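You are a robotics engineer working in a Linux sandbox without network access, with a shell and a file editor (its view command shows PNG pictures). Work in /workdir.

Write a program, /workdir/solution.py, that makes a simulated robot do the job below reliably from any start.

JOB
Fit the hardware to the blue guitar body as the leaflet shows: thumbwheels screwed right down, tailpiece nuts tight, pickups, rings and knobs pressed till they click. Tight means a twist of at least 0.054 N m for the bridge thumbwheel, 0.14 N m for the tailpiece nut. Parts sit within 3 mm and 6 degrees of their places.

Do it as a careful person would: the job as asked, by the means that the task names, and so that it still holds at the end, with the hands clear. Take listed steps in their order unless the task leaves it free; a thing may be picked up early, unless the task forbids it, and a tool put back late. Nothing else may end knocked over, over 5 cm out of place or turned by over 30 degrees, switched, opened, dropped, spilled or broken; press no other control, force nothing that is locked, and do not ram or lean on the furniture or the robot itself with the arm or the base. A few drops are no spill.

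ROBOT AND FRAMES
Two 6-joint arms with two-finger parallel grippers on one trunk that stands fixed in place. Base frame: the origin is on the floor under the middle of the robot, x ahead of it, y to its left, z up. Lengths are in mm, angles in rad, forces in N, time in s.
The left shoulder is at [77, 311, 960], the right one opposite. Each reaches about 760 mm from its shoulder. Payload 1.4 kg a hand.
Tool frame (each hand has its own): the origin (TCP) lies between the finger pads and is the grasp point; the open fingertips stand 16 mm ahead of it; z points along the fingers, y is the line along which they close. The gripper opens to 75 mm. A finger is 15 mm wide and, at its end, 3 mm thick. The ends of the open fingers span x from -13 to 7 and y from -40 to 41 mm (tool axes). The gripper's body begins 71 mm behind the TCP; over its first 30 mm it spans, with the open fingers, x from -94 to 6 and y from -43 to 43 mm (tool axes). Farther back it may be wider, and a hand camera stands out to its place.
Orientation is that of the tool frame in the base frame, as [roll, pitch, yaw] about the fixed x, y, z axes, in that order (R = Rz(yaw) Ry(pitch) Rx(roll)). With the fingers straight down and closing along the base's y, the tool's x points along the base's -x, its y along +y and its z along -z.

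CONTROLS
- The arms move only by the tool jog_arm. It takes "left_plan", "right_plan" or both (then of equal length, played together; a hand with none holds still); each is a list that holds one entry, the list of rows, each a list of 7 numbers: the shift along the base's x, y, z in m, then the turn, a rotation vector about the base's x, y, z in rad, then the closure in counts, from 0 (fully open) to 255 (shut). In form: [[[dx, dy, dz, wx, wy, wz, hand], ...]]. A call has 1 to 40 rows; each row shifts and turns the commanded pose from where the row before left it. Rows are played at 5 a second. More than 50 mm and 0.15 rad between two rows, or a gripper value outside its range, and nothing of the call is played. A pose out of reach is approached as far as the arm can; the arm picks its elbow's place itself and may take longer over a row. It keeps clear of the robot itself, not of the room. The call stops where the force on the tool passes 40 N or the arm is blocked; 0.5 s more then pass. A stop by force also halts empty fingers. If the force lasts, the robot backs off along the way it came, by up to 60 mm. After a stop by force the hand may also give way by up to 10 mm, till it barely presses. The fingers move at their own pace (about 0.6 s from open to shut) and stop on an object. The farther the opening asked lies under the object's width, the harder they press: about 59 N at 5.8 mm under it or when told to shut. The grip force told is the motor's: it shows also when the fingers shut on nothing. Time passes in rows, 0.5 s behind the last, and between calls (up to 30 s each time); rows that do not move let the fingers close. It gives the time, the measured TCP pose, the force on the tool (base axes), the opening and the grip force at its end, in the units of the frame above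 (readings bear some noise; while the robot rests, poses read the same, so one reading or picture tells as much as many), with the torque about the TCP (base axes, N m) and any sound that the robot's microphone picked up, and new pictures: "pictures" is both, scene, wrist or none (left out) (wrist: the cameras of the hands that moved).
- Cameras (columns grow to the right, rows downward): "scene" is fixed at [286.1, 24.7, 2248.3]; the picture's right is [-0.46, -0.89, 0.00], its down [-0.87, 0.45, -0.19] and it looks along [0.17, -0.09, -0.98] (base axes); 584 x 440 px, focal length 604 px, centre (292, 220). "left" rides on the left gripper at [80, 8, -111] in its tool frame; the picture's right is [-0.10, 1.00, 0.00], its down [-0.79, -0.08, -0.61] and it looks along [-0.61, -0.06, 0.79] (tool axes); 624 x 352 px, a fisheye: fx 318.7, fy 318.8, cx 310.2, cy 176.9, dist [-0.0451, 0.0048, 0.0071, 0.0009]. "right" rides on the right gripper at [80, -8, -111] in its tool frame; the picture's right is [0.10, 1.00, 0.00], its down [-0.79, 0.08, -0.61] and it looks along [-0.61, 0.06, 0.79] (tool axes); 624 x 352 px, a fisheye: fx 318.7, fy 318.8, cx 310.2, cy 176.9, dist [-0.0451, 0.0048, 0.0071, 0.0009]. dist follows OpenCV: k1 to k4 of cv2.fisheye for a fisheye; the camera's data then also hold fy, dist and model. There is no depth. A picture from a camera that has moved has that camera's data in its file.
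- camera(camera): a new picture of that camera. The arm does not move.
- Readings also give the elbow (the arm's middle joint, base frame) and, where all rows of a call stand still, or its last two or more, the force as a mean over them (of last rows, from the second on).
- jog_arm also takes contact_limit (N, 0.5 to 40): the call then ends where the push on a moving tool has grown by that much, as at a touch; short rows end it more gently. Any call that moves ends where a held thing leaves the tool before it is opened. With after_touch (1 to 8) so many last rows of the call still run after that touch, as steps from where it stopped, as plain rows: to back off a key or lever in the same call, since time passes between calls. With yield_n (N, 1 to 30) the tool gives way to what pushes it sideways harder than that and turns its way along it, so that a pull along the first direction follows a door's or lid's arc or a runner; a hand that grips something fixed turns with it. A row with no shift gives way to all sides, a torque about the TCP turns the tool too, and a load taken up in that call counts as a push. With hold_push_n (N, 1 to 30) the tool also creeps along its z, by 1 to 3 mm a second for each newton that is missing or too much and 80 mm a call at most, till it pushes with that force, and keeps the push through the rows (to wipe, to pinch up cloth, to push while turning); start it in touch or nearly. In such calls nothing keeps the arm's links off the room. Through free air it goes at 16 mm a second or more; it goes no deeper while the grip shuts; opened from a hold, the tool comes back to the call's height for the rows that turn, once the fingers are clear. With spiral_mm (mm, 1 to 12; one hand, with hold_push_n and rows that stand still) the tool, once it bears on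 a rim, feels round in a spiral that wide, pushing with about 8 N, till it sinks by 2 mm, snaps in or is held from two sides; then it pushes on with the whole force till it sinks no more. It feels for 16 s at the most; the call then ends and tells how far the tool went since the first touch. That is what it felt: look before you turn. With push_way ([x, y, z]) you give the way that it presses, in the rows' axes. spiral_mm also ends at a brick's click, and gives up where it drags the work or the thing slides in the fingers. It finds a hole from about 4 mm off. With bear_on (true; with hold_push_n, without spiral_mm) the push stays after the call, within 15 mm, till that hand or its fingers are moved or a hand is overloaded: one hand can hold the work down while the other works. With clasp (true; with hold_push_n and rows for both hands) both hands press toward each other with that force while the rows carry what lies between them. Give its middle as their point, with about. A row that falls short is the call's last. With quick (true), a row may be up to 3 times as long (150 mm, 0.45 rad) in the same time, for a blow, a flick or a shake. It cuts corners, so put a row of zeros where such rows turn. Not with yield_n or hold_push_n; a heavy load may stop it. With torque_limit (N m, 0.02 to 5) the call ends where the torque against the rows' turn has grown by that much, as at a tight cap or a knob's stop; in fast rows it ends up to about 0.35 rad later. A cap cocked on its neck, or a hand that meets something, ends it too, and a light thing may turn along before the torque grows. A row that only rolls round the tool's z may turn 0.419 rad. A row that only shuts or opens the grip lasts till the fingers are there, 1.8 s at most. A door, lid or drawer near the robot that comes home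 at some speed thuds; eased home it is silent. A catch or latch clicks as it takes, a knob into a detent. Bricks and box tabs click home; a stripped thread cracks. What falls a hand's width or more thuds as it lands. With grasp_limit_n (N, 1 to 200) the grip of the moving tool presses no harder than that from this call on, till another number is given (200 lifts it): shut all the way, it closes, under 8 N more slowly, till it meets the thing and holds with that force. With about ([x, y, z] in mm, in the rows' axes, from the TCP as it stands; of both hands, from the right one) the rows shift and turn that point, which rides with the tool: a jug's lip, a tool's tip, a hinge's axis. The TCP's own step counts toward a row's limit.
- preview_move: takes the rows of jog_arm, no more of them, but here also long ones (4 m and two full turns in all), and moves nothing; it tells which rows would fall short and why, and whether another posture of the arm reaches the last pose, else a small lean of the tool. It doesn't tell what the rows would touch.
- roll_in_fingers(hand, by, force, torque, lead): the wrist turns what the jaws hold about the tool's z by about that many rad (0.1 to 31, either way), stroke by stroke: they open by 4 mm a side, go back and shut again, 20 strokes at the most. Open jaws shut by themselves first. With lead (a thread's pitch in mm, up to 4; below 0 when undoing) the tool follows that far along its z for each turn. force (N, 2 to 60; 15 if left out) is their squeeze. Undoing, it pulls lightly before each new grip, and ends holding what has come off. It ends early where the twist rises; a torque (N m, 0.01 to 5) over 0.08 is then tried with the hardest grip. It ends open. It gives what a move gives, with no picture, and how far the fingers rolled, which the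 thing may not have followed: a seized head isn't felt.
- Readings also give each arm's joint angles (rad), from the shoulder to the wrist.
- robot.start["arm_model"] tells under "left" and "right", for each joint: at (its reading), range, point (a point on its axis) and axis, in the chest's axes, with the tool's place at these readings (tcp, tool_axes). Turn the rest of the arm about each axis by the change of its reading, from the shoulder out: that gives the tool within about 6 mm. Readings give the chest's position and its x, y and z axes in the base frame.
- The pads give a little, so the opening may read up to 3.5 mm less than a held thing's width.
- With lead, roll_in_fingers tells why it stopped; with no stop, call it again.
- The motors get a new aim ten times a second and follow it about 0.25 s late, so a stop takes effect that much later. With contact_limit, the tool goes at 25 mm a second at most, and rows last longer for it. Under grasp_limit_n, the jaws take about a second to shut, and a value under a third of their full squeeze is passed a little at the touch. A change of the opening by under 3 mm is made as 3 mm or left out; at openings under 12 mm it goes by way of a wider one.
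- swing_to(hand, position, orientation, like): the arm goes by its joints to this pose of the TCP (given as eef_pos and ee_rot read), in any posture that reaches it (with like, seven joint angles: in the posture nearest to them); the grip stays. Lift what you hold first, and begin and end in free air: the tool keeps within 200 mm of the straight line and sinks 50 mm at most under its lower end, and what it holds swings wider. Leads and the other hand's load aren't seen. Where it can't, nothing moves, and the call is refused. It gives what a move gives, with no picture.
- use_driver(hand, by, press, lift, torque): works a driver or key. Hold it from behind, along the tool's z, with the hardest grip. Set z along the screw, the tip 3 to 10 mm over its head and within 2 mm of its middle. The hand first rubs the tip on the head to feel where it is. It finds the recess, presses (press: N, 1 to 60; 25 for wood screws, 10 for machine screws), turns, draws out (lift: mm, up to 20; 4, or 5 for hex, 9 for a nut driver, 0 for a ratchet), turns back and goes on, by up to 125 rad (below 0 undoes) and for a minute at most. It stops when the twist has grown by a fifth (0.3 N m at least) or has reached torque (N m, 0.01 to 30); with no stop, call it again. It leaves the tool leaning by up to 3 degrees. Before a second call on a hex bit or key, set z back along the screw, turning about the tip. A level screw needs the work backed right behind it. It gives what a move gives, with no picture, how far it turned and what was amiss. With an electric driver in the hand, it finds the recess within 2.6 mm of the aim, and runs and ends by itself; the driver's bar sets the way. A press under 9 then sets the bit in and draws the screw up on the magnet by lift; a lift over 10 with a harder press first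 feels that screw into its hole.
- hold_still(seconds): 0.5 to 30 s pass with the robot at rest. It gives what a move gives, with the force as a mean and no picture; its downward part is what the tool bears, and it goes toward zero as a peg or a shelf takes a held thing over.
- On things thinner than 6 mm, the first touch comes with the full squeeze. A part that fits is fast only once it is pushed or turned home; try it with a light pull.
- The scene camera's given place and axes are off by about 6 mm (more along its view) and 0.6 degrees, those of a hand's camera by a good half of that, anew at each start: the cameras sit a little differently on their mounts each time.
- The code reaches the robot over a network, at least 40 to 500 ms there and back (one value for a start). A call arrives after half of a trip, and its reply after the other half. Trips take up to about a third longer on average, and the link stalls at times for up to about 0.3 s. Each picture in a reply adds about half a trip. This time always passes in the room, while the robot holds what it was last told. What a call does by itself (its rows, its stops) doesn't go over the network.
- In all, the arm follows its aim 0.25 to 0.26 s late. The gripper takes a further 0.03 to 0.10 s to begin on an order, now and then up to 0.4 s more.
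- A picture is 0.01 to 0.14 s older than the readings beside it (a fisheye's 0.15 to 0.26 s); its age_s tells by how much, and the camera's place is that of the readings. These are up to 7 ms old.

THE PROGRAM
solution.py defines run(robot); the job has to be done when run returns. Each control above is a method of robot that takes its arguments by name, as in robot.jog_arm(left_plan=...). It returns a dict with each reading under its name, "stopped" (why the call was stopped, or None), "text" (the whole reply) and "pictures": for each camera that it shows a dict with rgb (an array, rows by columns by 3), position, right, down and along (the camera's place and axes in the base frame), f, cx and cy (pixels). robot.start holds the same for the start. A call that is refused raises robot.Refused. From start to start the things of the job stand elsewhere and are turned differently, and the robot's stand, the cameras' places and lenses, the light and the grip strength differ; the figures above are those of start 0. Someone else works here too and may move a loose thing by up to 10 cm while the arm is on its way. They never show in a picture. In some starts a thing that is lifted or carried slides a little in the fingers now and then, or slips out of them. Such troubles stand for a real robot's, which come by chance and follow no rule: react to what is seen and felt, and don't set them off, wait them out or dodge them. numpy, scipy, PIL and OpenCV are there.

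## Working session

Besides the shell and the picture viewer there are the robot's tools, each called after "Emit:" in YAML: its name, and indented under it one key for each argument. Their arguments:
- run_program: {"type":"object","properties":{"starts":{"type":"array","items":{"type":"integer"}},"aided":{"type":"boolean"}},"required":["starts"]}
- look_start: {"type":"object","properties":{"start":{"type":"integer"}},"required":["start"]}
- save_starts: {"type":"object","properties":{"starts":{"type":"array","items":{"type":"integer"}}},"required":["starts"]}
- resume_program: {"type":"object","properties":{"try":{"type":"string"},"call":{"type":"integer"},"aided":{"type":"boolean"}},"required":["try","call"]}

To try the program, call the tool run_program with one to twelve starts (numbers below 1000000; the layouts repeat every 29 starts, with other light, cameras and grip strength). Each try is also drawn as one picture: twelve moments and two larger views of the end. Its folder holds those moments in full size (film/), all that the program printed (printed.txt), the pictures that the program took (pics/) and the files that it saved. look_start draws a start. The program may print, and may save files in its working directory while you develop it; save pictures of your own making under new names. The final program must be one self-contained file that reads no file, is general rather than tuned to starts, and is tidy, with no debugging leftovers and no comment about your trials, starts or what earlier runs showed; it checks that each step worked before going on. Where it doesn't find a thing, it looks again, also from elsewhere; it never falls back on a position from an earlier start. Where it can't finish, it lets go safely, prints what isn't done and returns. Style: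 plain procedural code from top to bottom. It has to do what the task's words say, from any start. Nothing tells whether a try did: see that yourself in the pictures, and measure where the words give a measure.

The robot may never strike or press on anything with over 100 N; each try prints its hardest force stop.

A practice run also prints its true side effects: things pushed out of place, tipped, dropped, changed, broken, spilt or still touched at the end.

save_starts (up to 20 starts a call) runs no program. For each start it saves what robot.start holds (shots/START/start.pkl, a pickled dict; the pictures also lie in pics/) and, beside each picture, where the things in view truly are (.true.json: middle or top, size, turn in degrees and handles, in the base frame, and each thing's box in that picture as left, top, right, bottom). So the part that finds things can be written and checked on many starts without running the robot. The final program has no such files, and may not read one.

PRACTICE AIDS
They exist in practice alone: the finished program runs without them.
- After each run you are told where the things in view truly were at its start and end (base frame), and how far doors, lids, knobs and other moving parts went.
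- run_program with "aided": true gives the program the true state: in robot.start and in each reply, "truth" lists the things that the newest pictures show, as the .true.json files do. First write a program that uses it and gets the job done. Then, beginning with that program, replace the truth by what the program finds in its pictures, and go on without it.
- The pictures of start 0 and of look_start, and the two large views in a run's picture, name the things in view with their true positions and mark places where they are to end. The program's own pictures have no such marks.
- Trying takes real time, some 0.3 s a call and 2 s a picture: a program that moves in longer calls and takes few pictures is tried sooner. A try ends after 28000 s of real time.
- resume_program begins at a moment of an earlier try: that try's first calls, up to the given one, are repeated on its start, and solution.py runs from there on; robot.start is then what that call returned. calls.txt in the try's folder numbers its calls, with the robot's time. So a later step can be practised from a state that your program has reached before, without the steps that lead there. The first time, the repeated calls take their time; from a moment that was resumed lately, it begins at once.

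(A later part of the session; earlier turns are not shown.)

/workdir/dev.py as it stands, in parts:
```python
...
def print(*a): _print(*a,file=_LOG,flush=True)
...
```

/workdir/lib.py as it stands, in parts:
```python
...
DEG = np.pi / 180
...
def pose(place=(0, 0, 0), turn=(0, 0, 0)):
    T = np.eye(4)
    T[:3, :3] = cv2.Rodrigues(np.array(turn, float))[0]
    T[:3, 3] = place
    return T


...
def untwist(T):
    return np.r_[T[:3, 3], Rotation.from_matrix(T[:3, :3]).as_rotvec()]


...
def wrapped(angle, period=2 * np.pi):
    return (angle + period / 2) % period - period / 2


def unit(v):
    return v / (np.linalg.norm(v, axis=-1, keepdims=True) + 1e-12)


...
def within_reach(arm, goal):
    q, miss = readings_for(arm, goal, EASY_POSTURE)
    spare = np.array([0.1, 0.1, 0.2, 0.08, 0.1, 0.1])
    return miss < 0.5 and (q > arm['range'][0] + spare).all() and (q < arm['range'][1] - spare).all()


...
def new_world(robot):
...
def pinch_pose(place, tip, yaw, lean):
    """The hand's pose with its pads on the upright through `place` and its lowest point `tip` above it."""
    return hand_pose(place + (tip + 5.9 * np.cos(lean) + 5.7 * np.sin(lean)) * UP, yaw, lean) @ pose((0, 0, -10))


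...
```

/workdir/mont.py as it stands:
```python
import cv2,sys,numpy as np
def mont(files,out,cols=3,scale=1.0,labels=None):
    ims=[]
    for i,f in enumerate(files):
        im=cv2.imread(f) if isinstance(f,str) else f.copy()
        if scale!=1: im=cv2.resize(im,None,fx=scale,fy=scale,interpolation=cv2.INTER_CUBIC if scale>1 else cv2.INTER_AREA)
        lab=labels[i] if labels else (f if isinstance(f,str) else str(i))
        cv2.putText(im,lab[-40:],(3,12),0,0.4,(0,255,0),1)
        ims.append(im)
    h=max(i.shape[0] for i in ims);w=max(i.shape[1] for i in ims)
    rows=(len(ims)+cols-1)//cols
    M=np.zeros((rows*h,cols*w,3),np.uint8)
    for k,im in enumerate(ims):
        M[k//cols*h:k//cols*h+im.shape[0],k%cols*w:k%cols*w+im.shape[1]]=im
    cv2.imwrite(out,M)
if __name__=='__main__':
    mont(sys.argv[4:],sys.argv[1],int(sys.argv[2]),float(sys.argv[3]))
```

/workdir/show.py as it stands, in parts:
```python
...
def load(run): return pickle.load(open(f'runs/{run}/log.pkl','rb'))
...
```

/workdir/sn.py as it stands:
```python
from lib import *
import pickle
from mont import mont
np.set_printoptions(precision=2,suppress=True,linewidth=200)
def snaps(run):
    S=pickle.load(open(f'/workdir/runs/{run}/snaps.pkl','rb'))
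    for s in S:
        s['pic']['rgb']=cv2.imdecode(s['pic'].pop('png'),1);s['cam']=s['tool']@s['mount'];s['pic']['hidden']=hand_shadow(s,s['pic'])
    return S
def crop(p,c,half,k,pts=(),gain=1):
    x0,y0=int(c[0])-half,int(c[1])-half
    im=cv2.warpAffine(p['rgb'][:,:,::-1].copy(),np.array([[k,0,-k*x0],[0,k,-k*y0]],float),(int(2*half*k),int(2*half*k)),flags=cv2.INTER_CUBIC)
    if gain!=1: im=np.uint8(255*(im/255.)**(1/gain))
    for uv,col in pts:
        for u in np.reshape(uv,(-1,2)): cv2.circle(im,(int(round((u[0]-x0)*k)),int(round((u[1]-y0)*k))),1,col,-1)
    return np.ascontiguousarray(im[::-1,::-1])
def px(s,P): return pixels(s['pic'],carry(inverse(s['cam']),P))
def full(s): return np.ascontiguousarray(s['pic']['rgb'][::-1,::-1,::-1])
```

```bash
cd /workdir; grep -n -B7 -A1 "arm was blocked" runs/021_start3/log.txt | grep -E " \. |blocked" | cut -c1-330 | head -12; echo; grep -n -B12 -A1 "arm was blocked" runs/021_start24/log.txt | grep -E " \. |blocked" | cut -c1-220 | head -14;  grep -n -B4 -A2 "PUSH 30" runs/021_start0/log.txt | grep -E " \. " | cut -c1-200; grep -B25 -A3 "heard: thud" runs/021_start3/log.txt | grep -E " \. |thud|reach" | cut -c1-200 | tail -9
```

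```text
130-   . 88 169.2 r [469.55  56.75 812.65] lead [ 0.01  2.45  1.65  4.47 -0.44  0.12] F [1.4, 2.0, 6.2] [-0.13, 0.24, 0.07] w 37.6 30.8
133-   . 89 170.9 r [471.43  56.83 814.  ] lead [-0.02  2.45  1.6   4.56 -0.53  0.11] F [1.38, 1.05, 7.38] [-0.29, 0.24, 0.04] w 37.4 58.5
134-   . 90 174.3 r [470.96  56.77 812.65] lead [-0.13  4.08  1.89  8.06 -0.62  0.09] F [-0.1, -0.4, 10.9] [-0.26, 0.32, 0.01] w 37.4 58.5
137:   >> 178.7 stopped in row 13 (right hand): the arm was blocked; the commanded pose is now the measured one ['stops so far: 1', 'stopped in row 13 (right hand): the arm was blocked; the commanded pose is now the measured one']
138-   . 91 178.7 r [474.49  59.02 814.31] lead [-0.02  5.28  3.19 11.97 -1.29  0.43] F [-1.6, -2.6, 3.5] [0.25, -0.28, -0.01] w 37.4 58.6
141:   >> 188.9 stopped in row 40 (right hand): the arm was blocked; the commanded pose is now the measured one ['stops so far: 2', 'stopped in row 40 (right hand): the arm was blocked; the commanded pose is now the measured one']
142-   . 92 188.9 r [475.26  60.09 814.25] lead [ 0.04  6.77  3.78 16.03 -1.57  0.39] F [0.9, 0.1, -0.5] [0.04, -0.06, 0.01] w 37.4 57.9
145:   >> 199.6 stopped in row 40 (right hand): the arm was blocked; the commanded pose is now the measured one ['stops so far: 3', 'stopped in row 40 (right hand): the arm was blocked; the commanded pose is now the measured one']
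146-   . 93 199.6 r [471.37  57.38 812.82] lead [-0.02  8.91  3.57 19.56 -1.52  0.53] F [-0.1, 0.6, -1.0] [0.02, -0.07, 0.04] w 37.4 58.1
149:   >> 209.8 stopped in row 40 (right hand): the arm was blocked; the commanded pose is now the measured one ['stops so far: 4', 'stopped in row 40 (right hand): the arm was blocked; the commanded pose is now the measured one']
150-   . 94 209.8 r [466.74  54.09 812.03] lead [-0.01 11.2   3.71 21.78 -1.51  0.49] F [-0.4, -0.4, -0.2] [0.02, -0.07, -0.02] w 37.4 58.1
153:   >> 219.9 stopped in row 40 (right hand): the arm was blocked; the commanded pose is now the measured one ['stops so far: 5', 'stopped in row 40 (right hand): the arm was blocked; the commanded pose is now the measured one']

339-   . 188 296.8 r [478.06  64.63 803.39] lead [-0.33  5.97  1.97  4.94 -1.05 -0.31] F [-0.5, -1.7, 13.5] [0.17, -0.07, 0.09] w 44.6 56.8
342-   . 189 299.5 r [477.72  63.68 802.5 ] lead [-0.29  7.29  3.17  5.61 -1.24 -0.2 ] F [-2.4, -3.1, 17.6] [0.42, -0.08, 0.17] w 44.6 56.8
345-   . 190 302.2 r [477.55  62.61 801.57] lead [-0.22  8.95  3.63  6.97 -1.43 -0.16] F [-1.1, -2.3, 22.2] [0.23, -0.1, 0.02] w 44.6 56.1
348-   . 191 304.9 r [477.67  63.11 801.21] lead [-0.17 10.34  4.47  7.95 -1.55 -0.08] F [-2.4, -2.6, 24.9] [0.27, -0.14, 0.05] w 44.6 56.5
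351:   >> 307.3 stopped in row 8 (right hand): the arm was blocked; the commanded pose is now the measured one ['stops so far: 1', 'stopped in row 8 (right hand): the arm was blocked; the commanded pose is now the measur
352-   . 192 307.3 r [483.41  66.32 810.73] lead [-0.08 12.78  5.32 10.02 -2.39 -0.15] F [-0.1, 0.1, 2.8] [-0.15, 0.14, -0.06] w 44.6 55.9
480-   . 233 374.9 r [532.03 -16.41 809.27] lead [ 0.07  5.59  3.13  6.41 -0.18  0.19] F [-1.6, -2.0, 15.5] [0.22, -0.06, 0.03] w 37.2 56.8
484-   . 234 377.8 r [531.2  -17.01 808.18] lead [ 0.08  7.2   3.72  8.42 -0.28  0.22] F [-0.3, -0.9, 19.5] [-0.11, 0.16, 0.03] w 37.2 56.4
488-   . 235 380.6 r [530.35 -17.1  807.44] lead [-0.1   8.69  4.41 10.06 -0.25  0.22] F [-0.2, -0.8, 23.5] [-0.01, 0.14, 0.07] w 37.2 56.9
491:   >> 385.9 stopped in row 10 (right hand): the arm was blocked; the commanded pose is now the measured one ['stops so far: 2', 'stopped in row 10 (right hand): the arm was blocked; the commanded pose is now the meas
492-   . 236 385.9 r [535.11 -14.06 813.46] lead [ 0.09 10.54  5.76 12.71 -0.45  0.29] F [-0.3, -1.0, 3.5] [0.12, -0.1, 0.02] w 37.2 57.1
495:   >> 397.3 stopped in row 40 (right hand): the arm was blocked; the commanded pose is now the measured one ['stops so far: 3', 'stopped in row 40 (right hand): the arm was blocked; the commanded pose is now the meas
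496-   . 237 397.3 r [536.34 -13.64 813.58] lead [ 0.03 12.24  6.03 15.63 -0.69  0.27] F [0.3, -0.2, -0.6] [0.06, -0.08, -0.02] w 37.2 57.1
468-   . 274 539.4 l [352.68  51.62 805.79] lead [-0.09  6.13  4.01 -6.89 -0.37  0.66] F [-0.9, 0.0, 24.6] [-0.06, -0.21, 0.02] w 24.1 58.7
471-   . 275 541.2 l [351.72  52.36 805.4 ] lead [-0.03  7.05  4.51 -8.08 -0.44  0.64] F [-0.4, 0.3, 27.5] [0.0, -0.16, 0.05] w 24.1 58.8
474-   . 276 544.5 l [353.26  51.03 808.55] lead [-0.11 -0.04  0.67 -0.66  0.02  0.12] F [-6.5, 4.8, 2.6] [-0.18, -0.31, 0.01] w 24.1 58.8
546-   . 308 594.2 l [394.16 -39.93 814.03] lead [ 0.09  7.81  5.12 -3.34  0.54  0.82] F [-2.2, 2.7, 26.4] [-0.19, 0.07, -0.06] w 23.4 56.9
549-   . 309 596.3 l [392.28 -38.64 810.57] lead [ 0.17  8.66  5.71 -3.99  0.71  0.89] F [-0.6, 0.5, 29.2] [-0.17, 0.08, -0.03] w 23.4 56.9
552-   . 310 603.0 l [394.79 -41.22 816.96] lead [ 0.23  0.36  0.92 -0.46  0.44  0.57] F [-2.9, 3.9, 1.6] [-0.08, -0.02, 0.01] w 23.4 56.7
   . 130 287.9 r [476.72  60.15 815.46] lead [ 0.01  8.8   4.27  6.65 -0.11  0.03] F [-1.3, 0.3, 21.9] [0.09, -0.03, 0.01] w 44.7 58.4
   . 131 291.5 r [477.03  60.24 814.24] lead [-0.    9.98  5.62  7.39 -0.18  0.07] F [-3.4, -2.1, 25.4] [0.19, -0.11, 0.03] w 44.7 58.5
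   . 132 295.3 r [482.01  64.37 826.88] lead [ 0.07 13.43  5.23 10.4  -0.39  0.14] F [1.1, 0.1, 3.7] [-0.14, 0.01, 0.01] w 44.7 58.9
   . 133 303.3 r [542.85 119.9  902.81] lead [ 0.08 -6.03 23.64  1.92 -0.16  0.17] F [-5.4, -6.0, -2.1] [0.06, -0.03, 0.02] w 44.7 58.3
   >> 304.4 None ['right hand out of reach, approached as far as the arm can: row 1 (row 1: the arm is stretched; short by 18.0 mm and 0.052 rad)', 'stops so far: 5']
   . 134 304.4 r [542.78 119.49 886.69] lead [ 0.08 -1.59  0.06  0.44 -0.1  -0.01] F [-2.6, -3.0, -0.2] [0.1, -0.06, 0.0] w 44.7 57.8
   >> 305.9 None ['heard: thud', 'stops so far: 5']
   . 135 305.9 r [543.67 120.21 887.64] lead [-0.03  0.08  0.    0.32 -0.02 -0.02] F [0.91, 0.46, -0.47] [0.0, 0.0, 0.03] w 54.8 0.0
   . 136 307.6 r [516.59  96.3  892.18] lead [-0.12  0.98 -0.38  0.88  0.07 -0.09] F [-1.5, -1.9, 0.3] [0.02, -0.04, 0.03] w 54.8 0.0
```

```bash
cd /workdir; sed -n '/CHECKPOINT s1/,/^ON/p' runs/021_start0/log.txt | cut -c1-170 | grep -v settle | head -40; sed -n '/FETCH gold/,/^lifted/p' runs/021_start0/log.txt | cut -c1-170 | grep -v settle; python3 - <<'E'
import sys;sys.path.insert(0,'/workdir')
from sn import *
for r in('021_start0','021_start3'):
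    S=snaps(r);print([(i,s['tag'],int(s['time'])) for i,s in enumerate(S) if s['tag'] in('over','grip','left','screw','tight')])
    if r=='021_start0':
        o=None
        for s in S:
            b=untwist(s['body'])
            if o is None or np.abs(b-o)[:2].max()>1.5: print(s['tag'],s['time'],b[:2],b[5]*57.3,[t['centre'] for t in s['truth'] or [] if 'body' in t['name']])
            o=b
E
```

```text
CHECKPOINT s1 261.9
   . 142 264.9 l [419.28 279.35 898.44] lead [-0.08 -0.4  -0.15  0.05 -0.28 -0.95] F [1.7, -0.1, -0.1] [0.05, 0.03, 0.02] w 32.8 0.1
   . 143 265.9 l [419.34 280.54 899.04] lead [ 0.01 -0.22 -0.26  0.15 -0.25 -0.11] F [-1.0, -0.1, -0.7] [0.05, 0.01, 0.04] w 32.8 0.0
RESYNC [ 0.06  1.19  0.6   0.07 -0.16 -0.74]
   . 144 266.7 l [419.38 280.55 899.07] lead [ 0.01 -0.23 -0.21  0.12 -0.25 -0.11] F [-0.09, -0.11, -0.19] [0.03, 0.01, 0.01] w 32.8 0.1
FETCH nut [599.26 339.15 746.  ] lean 20.0 yaw 4.1525939067859925 -39.31742686400834
   . 145 268.9 l [591.9  336.47 822.11] lead [-0.18  1.01 -1.72  0.47 -0.2  -0.31] F [-3.7, -0.5, 0.0] [-0.02, 0.0, 0.0] w 35.6 0.1
take see 0.6672172657853244 [ 599.    338.29  745.99   -0.01    0.01 -145.01]
   . 146 270.1 l [595.95 337.06 791.84] lead [-0.1   0.62 -0.43  0.18 -0.08 -0.12] F [0.5, 0.2, -0.1] [-0.02, 0.03, 0.06] w 35.6 0.0
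take see 0.6786697397698651 [ 598.99  338.21  746.     -0.01    0.01 -145.01]
   . 147 271.6 l [595.77 337.24 765.83] lead [-0.03  0.47  0.09 -0.07 -0.1  -0.2 ] F [0.3, 0.0, 1.1] [0.03, 0.03, 0.01] w 35.6 0.1
take see 0.6773968725004672 [ 599.34  338.32  745.99   -0.02    0.01 -145.01]
   . 148 273.7 l [595.25 337.2  763.87] lead [-0.07  0.32 -0.09  0.19 -0.19 -0.13] F [-0.27, -0.01, 0.87] [-0.02, 0.07, 0.0] w 18.0 27.7
grip 18.0 [  2.21   0.77  18.23 166.15 -45.8  -29.37]
in hand 0.7323377336922959 [   2.03   -0.02   18.21    0.   -159.65    0.01]
   . 149 275.3 l [592.84 336.85 781.35] lead [ 0.05 -0.82  0.01 -0.01  0.13 -0.01] F [-1.1, 0.0, -0.7] [0.0, -0.01, -0.05] w 18.0 28.0
   . 150 276.8 l [591.98 336.75 862.56] lead [ 0.12 -1.04  0.43 -0.25  0.06  0.04] F [-1.3, -0.9, -0.7] [0.0, -0.05, 0.04] w 18.0 27.8
lifted 0.9142292847687281 [   2.28   -0.02   18.16    0.01 -158.74    0.04]
   . 151 279.9 l [406.41  18.91 852.87] lead [ 0.17 -0.06  0.12 -0.09  0.36  0.15] F [-2.4, 4.7, 0.6] [-0.06, 0.02, -0.1] w 18.0 27.7
over 0.87 [ 7.93 -6.52 50.89 -0.34 -0.34  1.19] [   2.12    0.     18.26    0.01 -159.23    0.03]
   . 152 281.6 l [404.58  28.01 838.47] lead [-0.06 -0.21  0.62 -0.57 -0.14 -0.29] F [1.1, -0.9, 0.2] [0.03, 0.03, 0.03] w 18.0 28.4
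near 0.74 [ 0.32  1.22 35.82  0.17  0.29  0.27] [   2.15    0.01   18.26    0.01 -159.13    0.06]
   . 153 282.6 l [404.62  29.35 835.6 ] lead [ 0.06 -0.2   0.12 -0.16 -0.27 -0.13] F [1.3, -0.7, -0.2] [0.04, -0.01, 0.0] w 18.0 28.1
   . 154 283.4 l [404.8   29.19 835.81] lead [-0.03 -0.13  0.1  -0.1  -0.3  -0.14] F [0.6, 0.0, 0.2] [0.04, 0.04, 0.02] w 18.0 28.2
   . 155 284.3 l [404.8   29.19 835.81] lead [-0.05 -0.29  0.21 -0.24 -0.4  -0.19] F [1.0, -0.5, 0.3] [-0.04, -0.01, 0.01] w 18.0 28.5
   . 156 285.1 l [404.09  28.68 835.63] lead [ 0.01 -0.31  0.18 -0.24 -0.12 -0.11] F [0.0, -0.5, -0.2] [0.01, -0.02, 0.0] w 18.0 28.0
before [-0.15  0.29 33.4  -0.08  0.08  0.04]
   . 157 288.0 l [401.82  30.19 831.38] lead [ 0.16  1.58  1.61 -0.47 -0.11 -0.01] F [0.5, -0.8, 5.8] [-0.01, -0.01, 0.06] w 18.0 28.2
peck 0.88 [-3.25 -0.   29.28 -0.13  0.85 -0.03] [   2.23    0.02   18.14    0.01 -159.01    0.07]
TRUE [([397.0, 31.0, 821.0], 80.0, 0, [814.0, 829.0])]
   . 158 289.4 l [403.13  29.24 836.21] lead [ 0.03 -1.05  0.07 -0.22  0.18  0.05] F [-0.6, 1.1, -1.7] [-0.03, -0.05, -0.02] w 18.0 28.2
   . 159 290.3 l [405.06  27.83 836.25] lead [-0.02 -0.5   0.63 -0.55  0.07 -0.01] F [1.1, -0.8, -0.2] [0.0, 0.04, -0.02] w 18.0 28.0
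before [ 0.87  0.24 34.12 -0.05  0.12  0.02]
   . 160 296.1 l [403.55  29.1  828.04] lead [0.01 1.07 1.6  0.29 0.11 0.04] F [2.0, -1.1, 5.0] [0.0, 0.07, 0.05] w 18.0 27.2
peck 0.91 [-0.95 -0.16 25.96 -0.12  0.69  0.04] [   2.39    0.01   17.85    0.01 -158.84    0.08]
TRUE [([399.0, 30.0, 818.0], 74.0, 0, [810.0, 825.0])]
ON 1
FETCH gold knob [449.01 400.99 740.  ] lean 6.0 yaw 14.552940644745144 -45.342497696811634
   . 281 552.5 l [449.21 396.93 815.21] lead [-0.36 -0.47  0.96 -0.96  0.16  0.27] F [-2.2, -0.7, 0.1] [0.01, 0.05, 0.02] w 41.0 0.0
take see 0.9244569935518648 [448.74 400.62 739.94  -0.01   0.01 -95.01]
   . 282 553.7 l [453.14 398.26 783.89] lead [-0.36 -0.45  1.21 -0.37  0.04  0.3 ] F [1.0, -0.1, 0.6] [0.0, 0.03, -0.01] w 41.0 0.1
take see 0.7833624106212022 [449.4  401.08 739.89  -0.02   0.01 -95.01]
   . 283 555.1 l [450.61 398.17 769.16] lead [-0.42  1.37  1.13 -2.08  0.18  0.39] F [-1.9, -1.0, 7.4] [-0.14, -0.01, -0.01] w 41.0 0.1
   . 284 555.9 l [450.64 398.05 769.16] lead [-0.37  1.36  1.14 -2.09  0.37  0.43] F [-1.7, -0.9, 6.9] [-0.07, -0.05, 0.04] w 41.0 0.1
   . 285 556.8 l [450.51 398.49 768.98] lead [-0.43  1.77  1.61 -2.99  0.54  0.45] F [0.2, 1.1, 9.5] [-0.18, 0.01, -0.03] w 41.0 0.0
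   . 286 557.6 l [450.52 398.79 768.5 ] lead [-0.31  2.2   1.97 -3.7   1.08  0.56] F [1.2, 0.0, 11.1] [-0.26, 0.0, 0.03] w 41.0 0.1
   . 287 558.5 l [450.39 398.5  768.1 ] lead [-0.22  2.56  2.42 -4.54  1.6   0.63] F [0.0, 0.9, 13.7] [-0.33, 0.05, -0.04] w 41.0 0.0
   . 288 559.4 l [450.34 398.43 767.73] lead [-0.27  3.31  2.19 -4.61  1.96  0.6 ] F [0.4, -0.1, 15.4] [-0.39, -0.12, -0.06] w 41.0 0.0
   . 289 560.3 l [450.39 398.44 767.66] lead [-0.28  3.87  2.2  -5.01  2.34  0.65] F [-0.3, 0.4, 17.0] [-0.47, -0.07, -0.03] w 41.0 0.1
   . 290 561.1 l [450.47 398.46 767.62] lead [-0.27  4.41  2.28 -5.4   2.71  0.74] F [-2.4, -0.8, 19.2] [-0.49, -0.08, -0.04] w 41.0 0.1
take see 0.6980507999606064 [449.5  401.3  739.82  -0.04   0.02 -95.01]
   . 291 563.5 l [452.04 393.95 768.2 ] lead [-0.64  4.46  2.17 -5.34  3.75 -0.04] F [-1.57, -1.23, 18.68] [-0.4, -0.05, -0.01] w 23.8 28.2
grip 23.8 [   3.82    8.62   27.88  142.85 -100.47   -6.72]
in hand 0.7062020086759595 [   4.85   -0.06   28.16    0.01 -173.08    0.09]
   . 292 566.1 l [453.11 393.09 787.87] lead [-0.22 -0.81  0.15  0.56  0.35  0.29] F [1.0, 0.2, -0.7] [0.04, 0.01, 0.01] w 23.8 27.7
   . 293 567.5 l [451.26 392.71 863.93] lead [-0.11 -0.37 -0.75  0.68  0.21  0.46] F [-1.1, 0.0, -0.5] [0.03, -0.01, 0.0] w 23.8 28.1
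lifted 0.6639242416678679 [   4.77    0.01   28.5     0.01 -172.17    0.18]
[(0, 'over', 102), (4, 'grip', 108), (6, 'over', 115), (11, 'left', 133), (12, 'over', 139), (16, 'grip', 148), (18, 'over', 155), (24, 'left', 179), (25, 'screw', 183), (26, 'tight', 261), (27, 'over', 266), (31, 'grip', 273), (33, 'over', 279), (39, 'left', 303), (40, 'screw', 306), (41, 'over', 500), (45, 'grip', 509), (47, 'over', 515), (58, 'left', 547), (59, 'over', 550), (63, 'grip', 563), (65, 'over', 571), (76, 'left', 606)]
over 102.3 [499.05 -62.57] 29.22996121077549 []
over 279.9 [495.12 -51.05] 28.18675194210047 [[488.0, -48.0, 777.0]]
[(0, 'over', 116), (4, 'grip', 126), (6, 'over', 133), (18, 'left', 225), (19, 'over', 231), (23, 'grip', 245), (25, 'over', 252), (36, 'left', 307), (37, 'over', 314), (41, 'grip', 327), (43, 'over', 333), (55, 'left', 434), (56, 'over', 439), (60, 'grip', 448), (62, 'over', 456), (68, 'left', 493)]
```

```bash
cd /workdir; python3 - <<'E'
import json,glob,numpy as np,pickle
seen=set()
for r in glob.glob('runs/02*/snaps.pkl')+glob.glob('runs/01[89]*/snaps.pkl'):
    for s in pickle.load(open(r,'rb')):
        for t in s['truth'] or []:
            if ('tray' in t['name'] or 'body' in t['name']) and (t['name'],r[-17:-10]) not in seen: seen.add((t['name'],r[-17:-10]));print(r[5:16],{k:v for k,v in t.items() if k!='box'})
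for s in range(29):
    T={}
    for f in glob.glob(f'shots/{s}/pics/*scene.true.json'):
        for t in json.load(open(f))['things']: T.setdefault(t['name'],[]).append(t)
    W=np.array([t['centre'][:2] for t in T['bridge thumbwheel']])
    if len(W)<2: print(s,'?');continue
    W=W[np.argsort(W[:,1])];ey=(W[1]-W[0])/np.linalg.norm(W[1]-W[0]);ex=np.array([ey[1],-ey[0]]);c=W.mean(0)-105*ex
    o=[];P=[]
    for n in('tailpiece nut','gold volume knob','black tone knob'):
        for t in T.get(n,[]):
            d=np.array(t['centre'][:2])-c;r=t['size'][0]/2;P.append((d,r))
            gy=abs(abs(d@ey)-88.5)-r-1.5;gx=abs(abs(d@ex)-166)-r-1.5
            o.append('%s(%d,%d|%d %s%s)'%(n[0],d@ex,d@ey,t['foot_top_z'][0]-740,'Y%.0f'%gy if gy<14 else '','X%.0f'%gx if gx<14 else '')+('T%d'%t['tilt'] if t['tilt'] else ''))
    P+=[(w-c,10.3) for w in W]
    print(s,c.round(),' '.join(o),'gap %.0f'%min(np.linalg.norm(a[0]-b[0])-a[1]-b[1] for i,a in enumerate(P) for b in P[:i]))
E
```

```text
021_start9/ {'name': 'pickup tray', 'centre': [473.0, -342.0, 746.0], 'size': [180.0, 335.0, 12.0], 'yaw': -90.0, 'tilt': 0, 'foot_top_z': [740.0, 752.0]}
021_start9/ {'name': 'blue guitar body', 'centre': [442.0, -2.0, 777.0], 'size': [441.0, 327.0, 74.0], 'yaw': -60.0, 'tilt': 0, 'foot_top_z': [740.0, 814.0]}
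021_start9/ {'name': 'knob tray', 'centre': [478.0, 338.0, 749.0], 'size': [180.0, 335.0, 18.0], 'yaw': -90.0, 'tilt': 0, 'foot_top_z': [740.0, 757.0]}
021_start24 {'name': 'pickup tray', 'centre': [543.0, -287.0, 746.0], 'size': [180.0, 335.0, 12.0], 'yaw': -90.0, 'tilt': 0, 'foot_top_z': [740.0, 752.0]}
021_start24 {'name': 'knob tray', 'centre': [528.0, 388.0, 749.0], 'size': [180.0, 335.0, 18.0], 'yaw': -90.0, 'tilt': 0, 'foot_top_z': [740.0, 757.0]}
021_start24 {'name': 'blue guitar body', 'centre': [495.0, 52.0, 777.0], 'size': [441.0, 327.0, 74.0], 'yaw': -60.0, 'tilt': 0, 'foot_top_z': [740.0, 814.0]}
021_start3/ {'name': 'pickup tray', 'centre': [555.0, -293.0, 746.0], 'size': [180.0, 335.0, 12.0], 'yaw': -90.0, 'tilt': 0, 'foot_top_z': [740.0, 752.0]}
021_start3/ {'name': 'blue guitar body', 'centre': [495.0, 52.0, 777.0], 'size': [441.0, 327.0, 74.0], 'yaw': -59.0, 'tilt': 0, 'foot_top_z': [740.0, 814.0]}
021_start0/ {'name': 'pickup tray', 'centre': [539.0, -387.0, 746.0], 'size': [180.0, 335.0, 12.0], 'yaw': -91.0, 'tilt': 0, 'foot_top_z': [740.0, 752.0]}
021_start0/ {'name': 'blue guitar body', 'centre': [492.0, -57.0, 777.0], 'size': [441.0, 327.0, 74.0], 'yaw': -60.0, 'tilt': 0, 'foot_top_z': [740.0, 814.0]}
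021_start0/ {'name': 'knob tray', 'centre': [528.0, 288.0, 749.0], 'size': [180.0, 335.0, 18.0], 'yaw': -90.0, 'tilt': 0, 'foot_top_z': [740.0, 757.0]}
0 [528. 288.] t(58,56|6 ) t(61,-39|6 ) g(-94,116|0 Y14) g(-63,-46|6 ) b(-145,61|6 Y14X7) b(-103,-59|6 ) gap 17
1 [478. 388.] t(37,66|6 Y12) t(35,-38|6 ) g(36,118|0 ) g(-41,-72|6 Y2) b(-92,126|0 ) b(-115,-44|6 ) gap 30
2 [467. 388.] t(39,61|6 ) t(64,-54|6 ) g(-8,31|6 ) g(-12,-55|6 ) b(16,130|0 ) b(-105,-38|6 ) gap 24
3 [528. 388.] t(-31,129|0 ) t(41,-52|6 ) g(-55,59|6 ) g(-18,-28|6 ) b(-89,119|0 ) b(-145,-44|6 X7) gap 37
4 [528. 388.] t(-6,38|6 ) t(8,-58|6 ) g(9,112|0 Y10) g(-39,-47|6 ) b(-127,44|6 ) b(-126,-42|6 ) gap 26
5 [478. 438.] t(61,47|6 ) t(26,-67|6 Y10) g(-46,121|0 ) g(-30,-58|6 ) b(-131,130|0 ) b(-105,-38|6 ) gap 25
6 [528. 338.] t(46,118|0 ) t(35,-38|6 ) g(-7,121|0 ) g(-51,-71|6 Y4) b(-142,130|0 X10) b(-105,-38|6 ) gap 31
7 [478. 338.] t(32,56|6 ) t(51,-75|6 Y2) g(-41,68|6 Y6) g(-35,-38|6 ) b(-142,52|6 X10) b(-105,-38|6 ) gap 45
8 [478. 238.] t(11,48|6 ) t(67,-62|6 ) g(-35,38|6 ) g(-35,-38|6 ) b(-94,130|0 ) b(-96,-57|6 ) gap 25
9 [478. 338.] t(57,127|0 ) t(69,-35|6 ) g(-14,121|0 ) g(-35,-38|6 ) b(-69,120|0 ) b(-129,-39|6 ) gap 16
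10 [528. 288.] t(24,120|0 ) t(8,-53|6 ) g(-24,117|0 ) g(-35,-38|6 ) b(-142,120|0 X10) b(-125,-60|6 ) gap 24
11 [528. 388.] t(68,121|0 ) t(6,-65|6 Y12) g(-35,38|6 ) g(-35,-38|6 ) b(-134,65|6 Y10) b(-107,-47|6 ) gap 27
12 [478. 388.] t(68,64|6 Y14) t(55,-68|6 Y10) g(-37,70|6 Y4) g(-32,-56|6 ) b(-144,50|6 X8) b(-105,-38|6 ) gap 25
13 [528. 288.] t(12,29|6 ) t(57,-30|6 ) g(-57,128|0 ) g(-33,-56|6 ) b(-144,68|6 Y6X8) b(-105,-38|6 ) gap 29
14 [478. 288.] t(1,37|6 ) t(51,-75|6 Y2) g(-35,38|6 ) g(-35,-38|6 ) b(-130,52|6 ) b(-105,-38|6 ) gap 14
15 [478. 338.] t(33,58|6 ) t(35,-38|6 ) g(-52,34|6 ) g(-84,-43|6 ) b(-141,103|0 Y0X11) b(-126,-39|6 ) gap 17
16 [470. 342.] t(7,60|6 ) t(34,-37|6 ) g(-35,38|6 ) g(-35,-37|6 ) b(-99,185|0 ) b(-105,-36|6 ) gap 26
17 [478. 288.] t(52,124|0 ) t(51,-25|6 ) g(-42,118|0 ) g(-35,-38|6 ) b(-121,51|6 ) b(-128,-61|6 Y14) gap 36
18 [478. 288.] t(35,38|6 ) t(27,-26|6 ) g(8,115|0 Y12) g(-28,-54|6 ) b(-125,45|6 ) b(-105,-38|6 ) gap 40
19 [478. 288.] t(13,24|6 ) t(52,-15|6 ) g(-105,118|0 ) g(-35,-38|6 ) b(-128,66|6 Y8) b(-91,-40|6 ) gap 31
20 [478. 388.] t(-2,118|0 ) t(56,-43|6 ) g(-60,118|0 ) g(-22,-68|6 Y6) b(-89,71|6 Y4) b(-143,-42|6 X9) gap 29
21 [478. 338.] t(5,60|6 ) t(68,-35|6 ) g(-35,38|6 ) g(-57,-36|6 ) b(-84,71|6 Y4) b(-108,-69|6 Y6) gap 17
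22 [466. 421.] t(65,41|6 ) t(59,-73|6 Y4) g(0,30|6 ) g(-14,-61|6 Y13) b(-105,37|6 ) b(-137,-71|6 Y3) gap 20
23 [528. 238.] t(51,122|0 ) t(15,-73|6 Y4) g(-43,55|6 ) g(-60,-65|6 Y10) b(-105,38|6 ) b(-105,-38|6 ) gap 27
24 [528. 388.] t(9,73|6 Y4) t(27,-74|6 Y4) g(-28,121|0 ) g(-34,-56|6 ) b(-82,58|6 ) b(-125,-52|6 ) gap 39
25 [528. 288.] t(54,23|6 ) t(35,-38|6 ) g(21,129|0 ) g(-7,-63|6 Y12) b(-119,110|0 Y8) b(-105,-38|6 ) gap 27
26 [478. 388.] t(62,60|6 ) t(48,-53|6 ) g(-136,117|0 ) g(-30,-57|6 ) b(-109,60|6 ) b(-105,-38|6 ) gap 29
27 [478. 288.] t(48,121|0 ) t(35,-38|6 ) g(-46,55|6 ) g(-24,-61|6 Y14) b(-75,120|0 ) b(-112,-67|6 Y8) gap 41
28 [478. 238.] t(64,118|0 ) t(51,-67|6 Y10) g(31,36|6 ) g(-35,-38|6 ) b(-71,110|0 Y8) b(-88,-46|6 ) gap 29
```

```bash
cd /workdir; python3 - <<'E'
from sn import *
ims=[];lab=[]
for r in('009_start3','009_start12','009_start20','021_start0','021_start9','021_start24'):
    S=snaps(r)
    for h in('left','right'):
        L=[s for s in S if s['tag']=='over' and s['hand']==h and not s['held']]
        if L: ims.append(full(L[-1 if r[:3]=='021' else 0]));lab.append(r+h)
print(lab);mont(ims[:9],'v/a.png',3,0.85,lab[:9])
E
```

```text
['009_start3left', '009_start3right', '009_start12left', '009_start12right', '009_start20left', '009_start20right', '021_start0left', '021_start0right', '021_start9left', '021_start9right', '021_start24right']
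```

View /workdir/v/a.png

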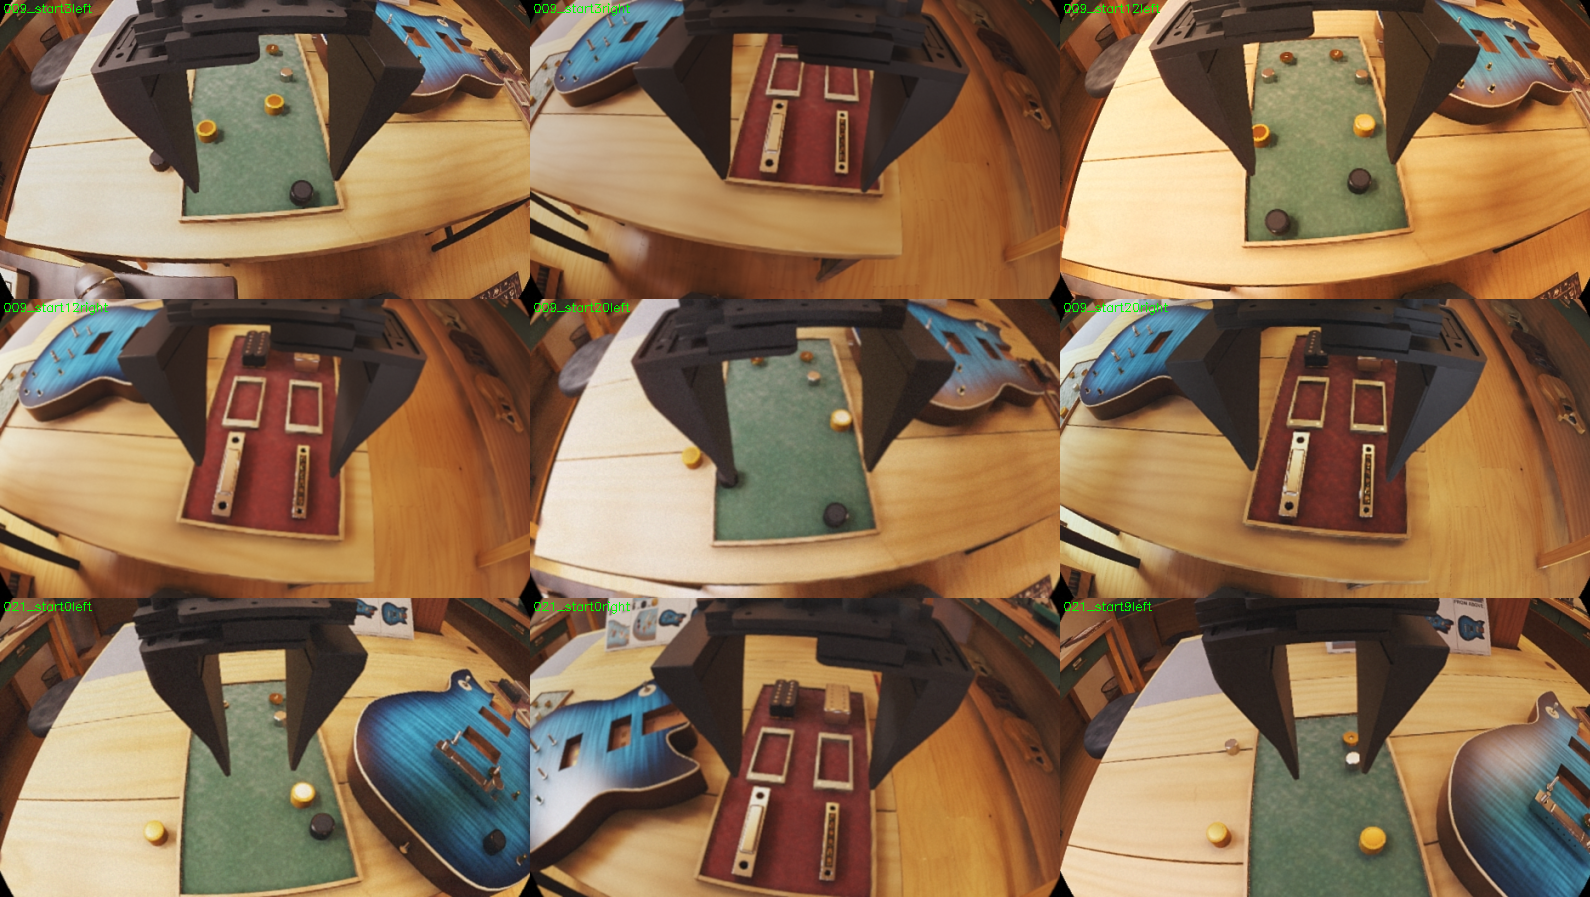

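```bash
cd /workdir; cat > t2.py <<'E'
from lib import *
import pickle
class R: start=pickle.load(open('shots/0/start.pkl','rb'))
w=new_world(R);arm=w['right']
def ok(p,yaw,lean,roll,hs=(18,45)):
    return all(within_reach(arm,pose(p,unit(np.r_[np.cos(yaw),np.sin(yaw),0])*roll)@pose(-np.array(p))@pinch_pose(np.array(p),h,yaw,lean)) for h in hs)
for x,y,t in((586,-345,-177),(582,-259,-173),(616,-241,51),(588,-365,-8),(593,-411,8),(650,-370,68),(668,-254,-90),(660,-300,0),(700,-300,-90)):
    out=[]
    for k in(0,1):
        yaw=wrapped((t+90)*DEG+k*np.pi)
        for roll in(0,5,-5,10,-10,15,-15,20,-20,25,-25,30,-30):
            L=[l for l in range(20,48,4) if ok((x,y,746),yaw,l*DEG,roll*DEG)]
            if L: out.append((round(yaw/DEG),roll,L));break
    print(x,y,t,out)
for lean in(0,10,20,30,40):
    print(lean,[max(r for r in range(300,800,5) if within_reach(arm,pinch_pose(np.array((77+r,-311,z)),0,0,lean*DEG))) for z in(746,790,820,860)])
E
python3 t2.py
```

```text
586 -345 -177 [(-87, 5, [20, 24, 28, 32, 36, 40, 44]), (93, -5, [20])]
582 -259 -173 [(-83, 5, [20, 24, 28, 32, 36, 40, 44]), (97, -5, [20, 24, 28, 32])]
616 -241 51 [(-39, 0, [28, 32, 36, 40, 44])]
588 -365 -8 [(82, -5, [20, 24, 28, 32]), (-98, 5, [20, 24])]
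593 -411 8 [(-82, 0, [40, 44])]
650 -370 68 [(-22, 0, [32, 36, 40, 44])]
668 -254 -90 [(0, 0, [36, 40, 44])]
660 -300 0 [(90, -20, [20, 24, 28, 32]), (-90, 20, [20, 24, 28, 32])]
700 -300 -90 [(0, 0, [40, 44])]
0 [455, 450, 440, 430]
10 [500, 490, 485, 475]
20 [540, 535, 530, 520]
30 [585, 580, 575, 565]
40 [625, 625, 620, 610]
```

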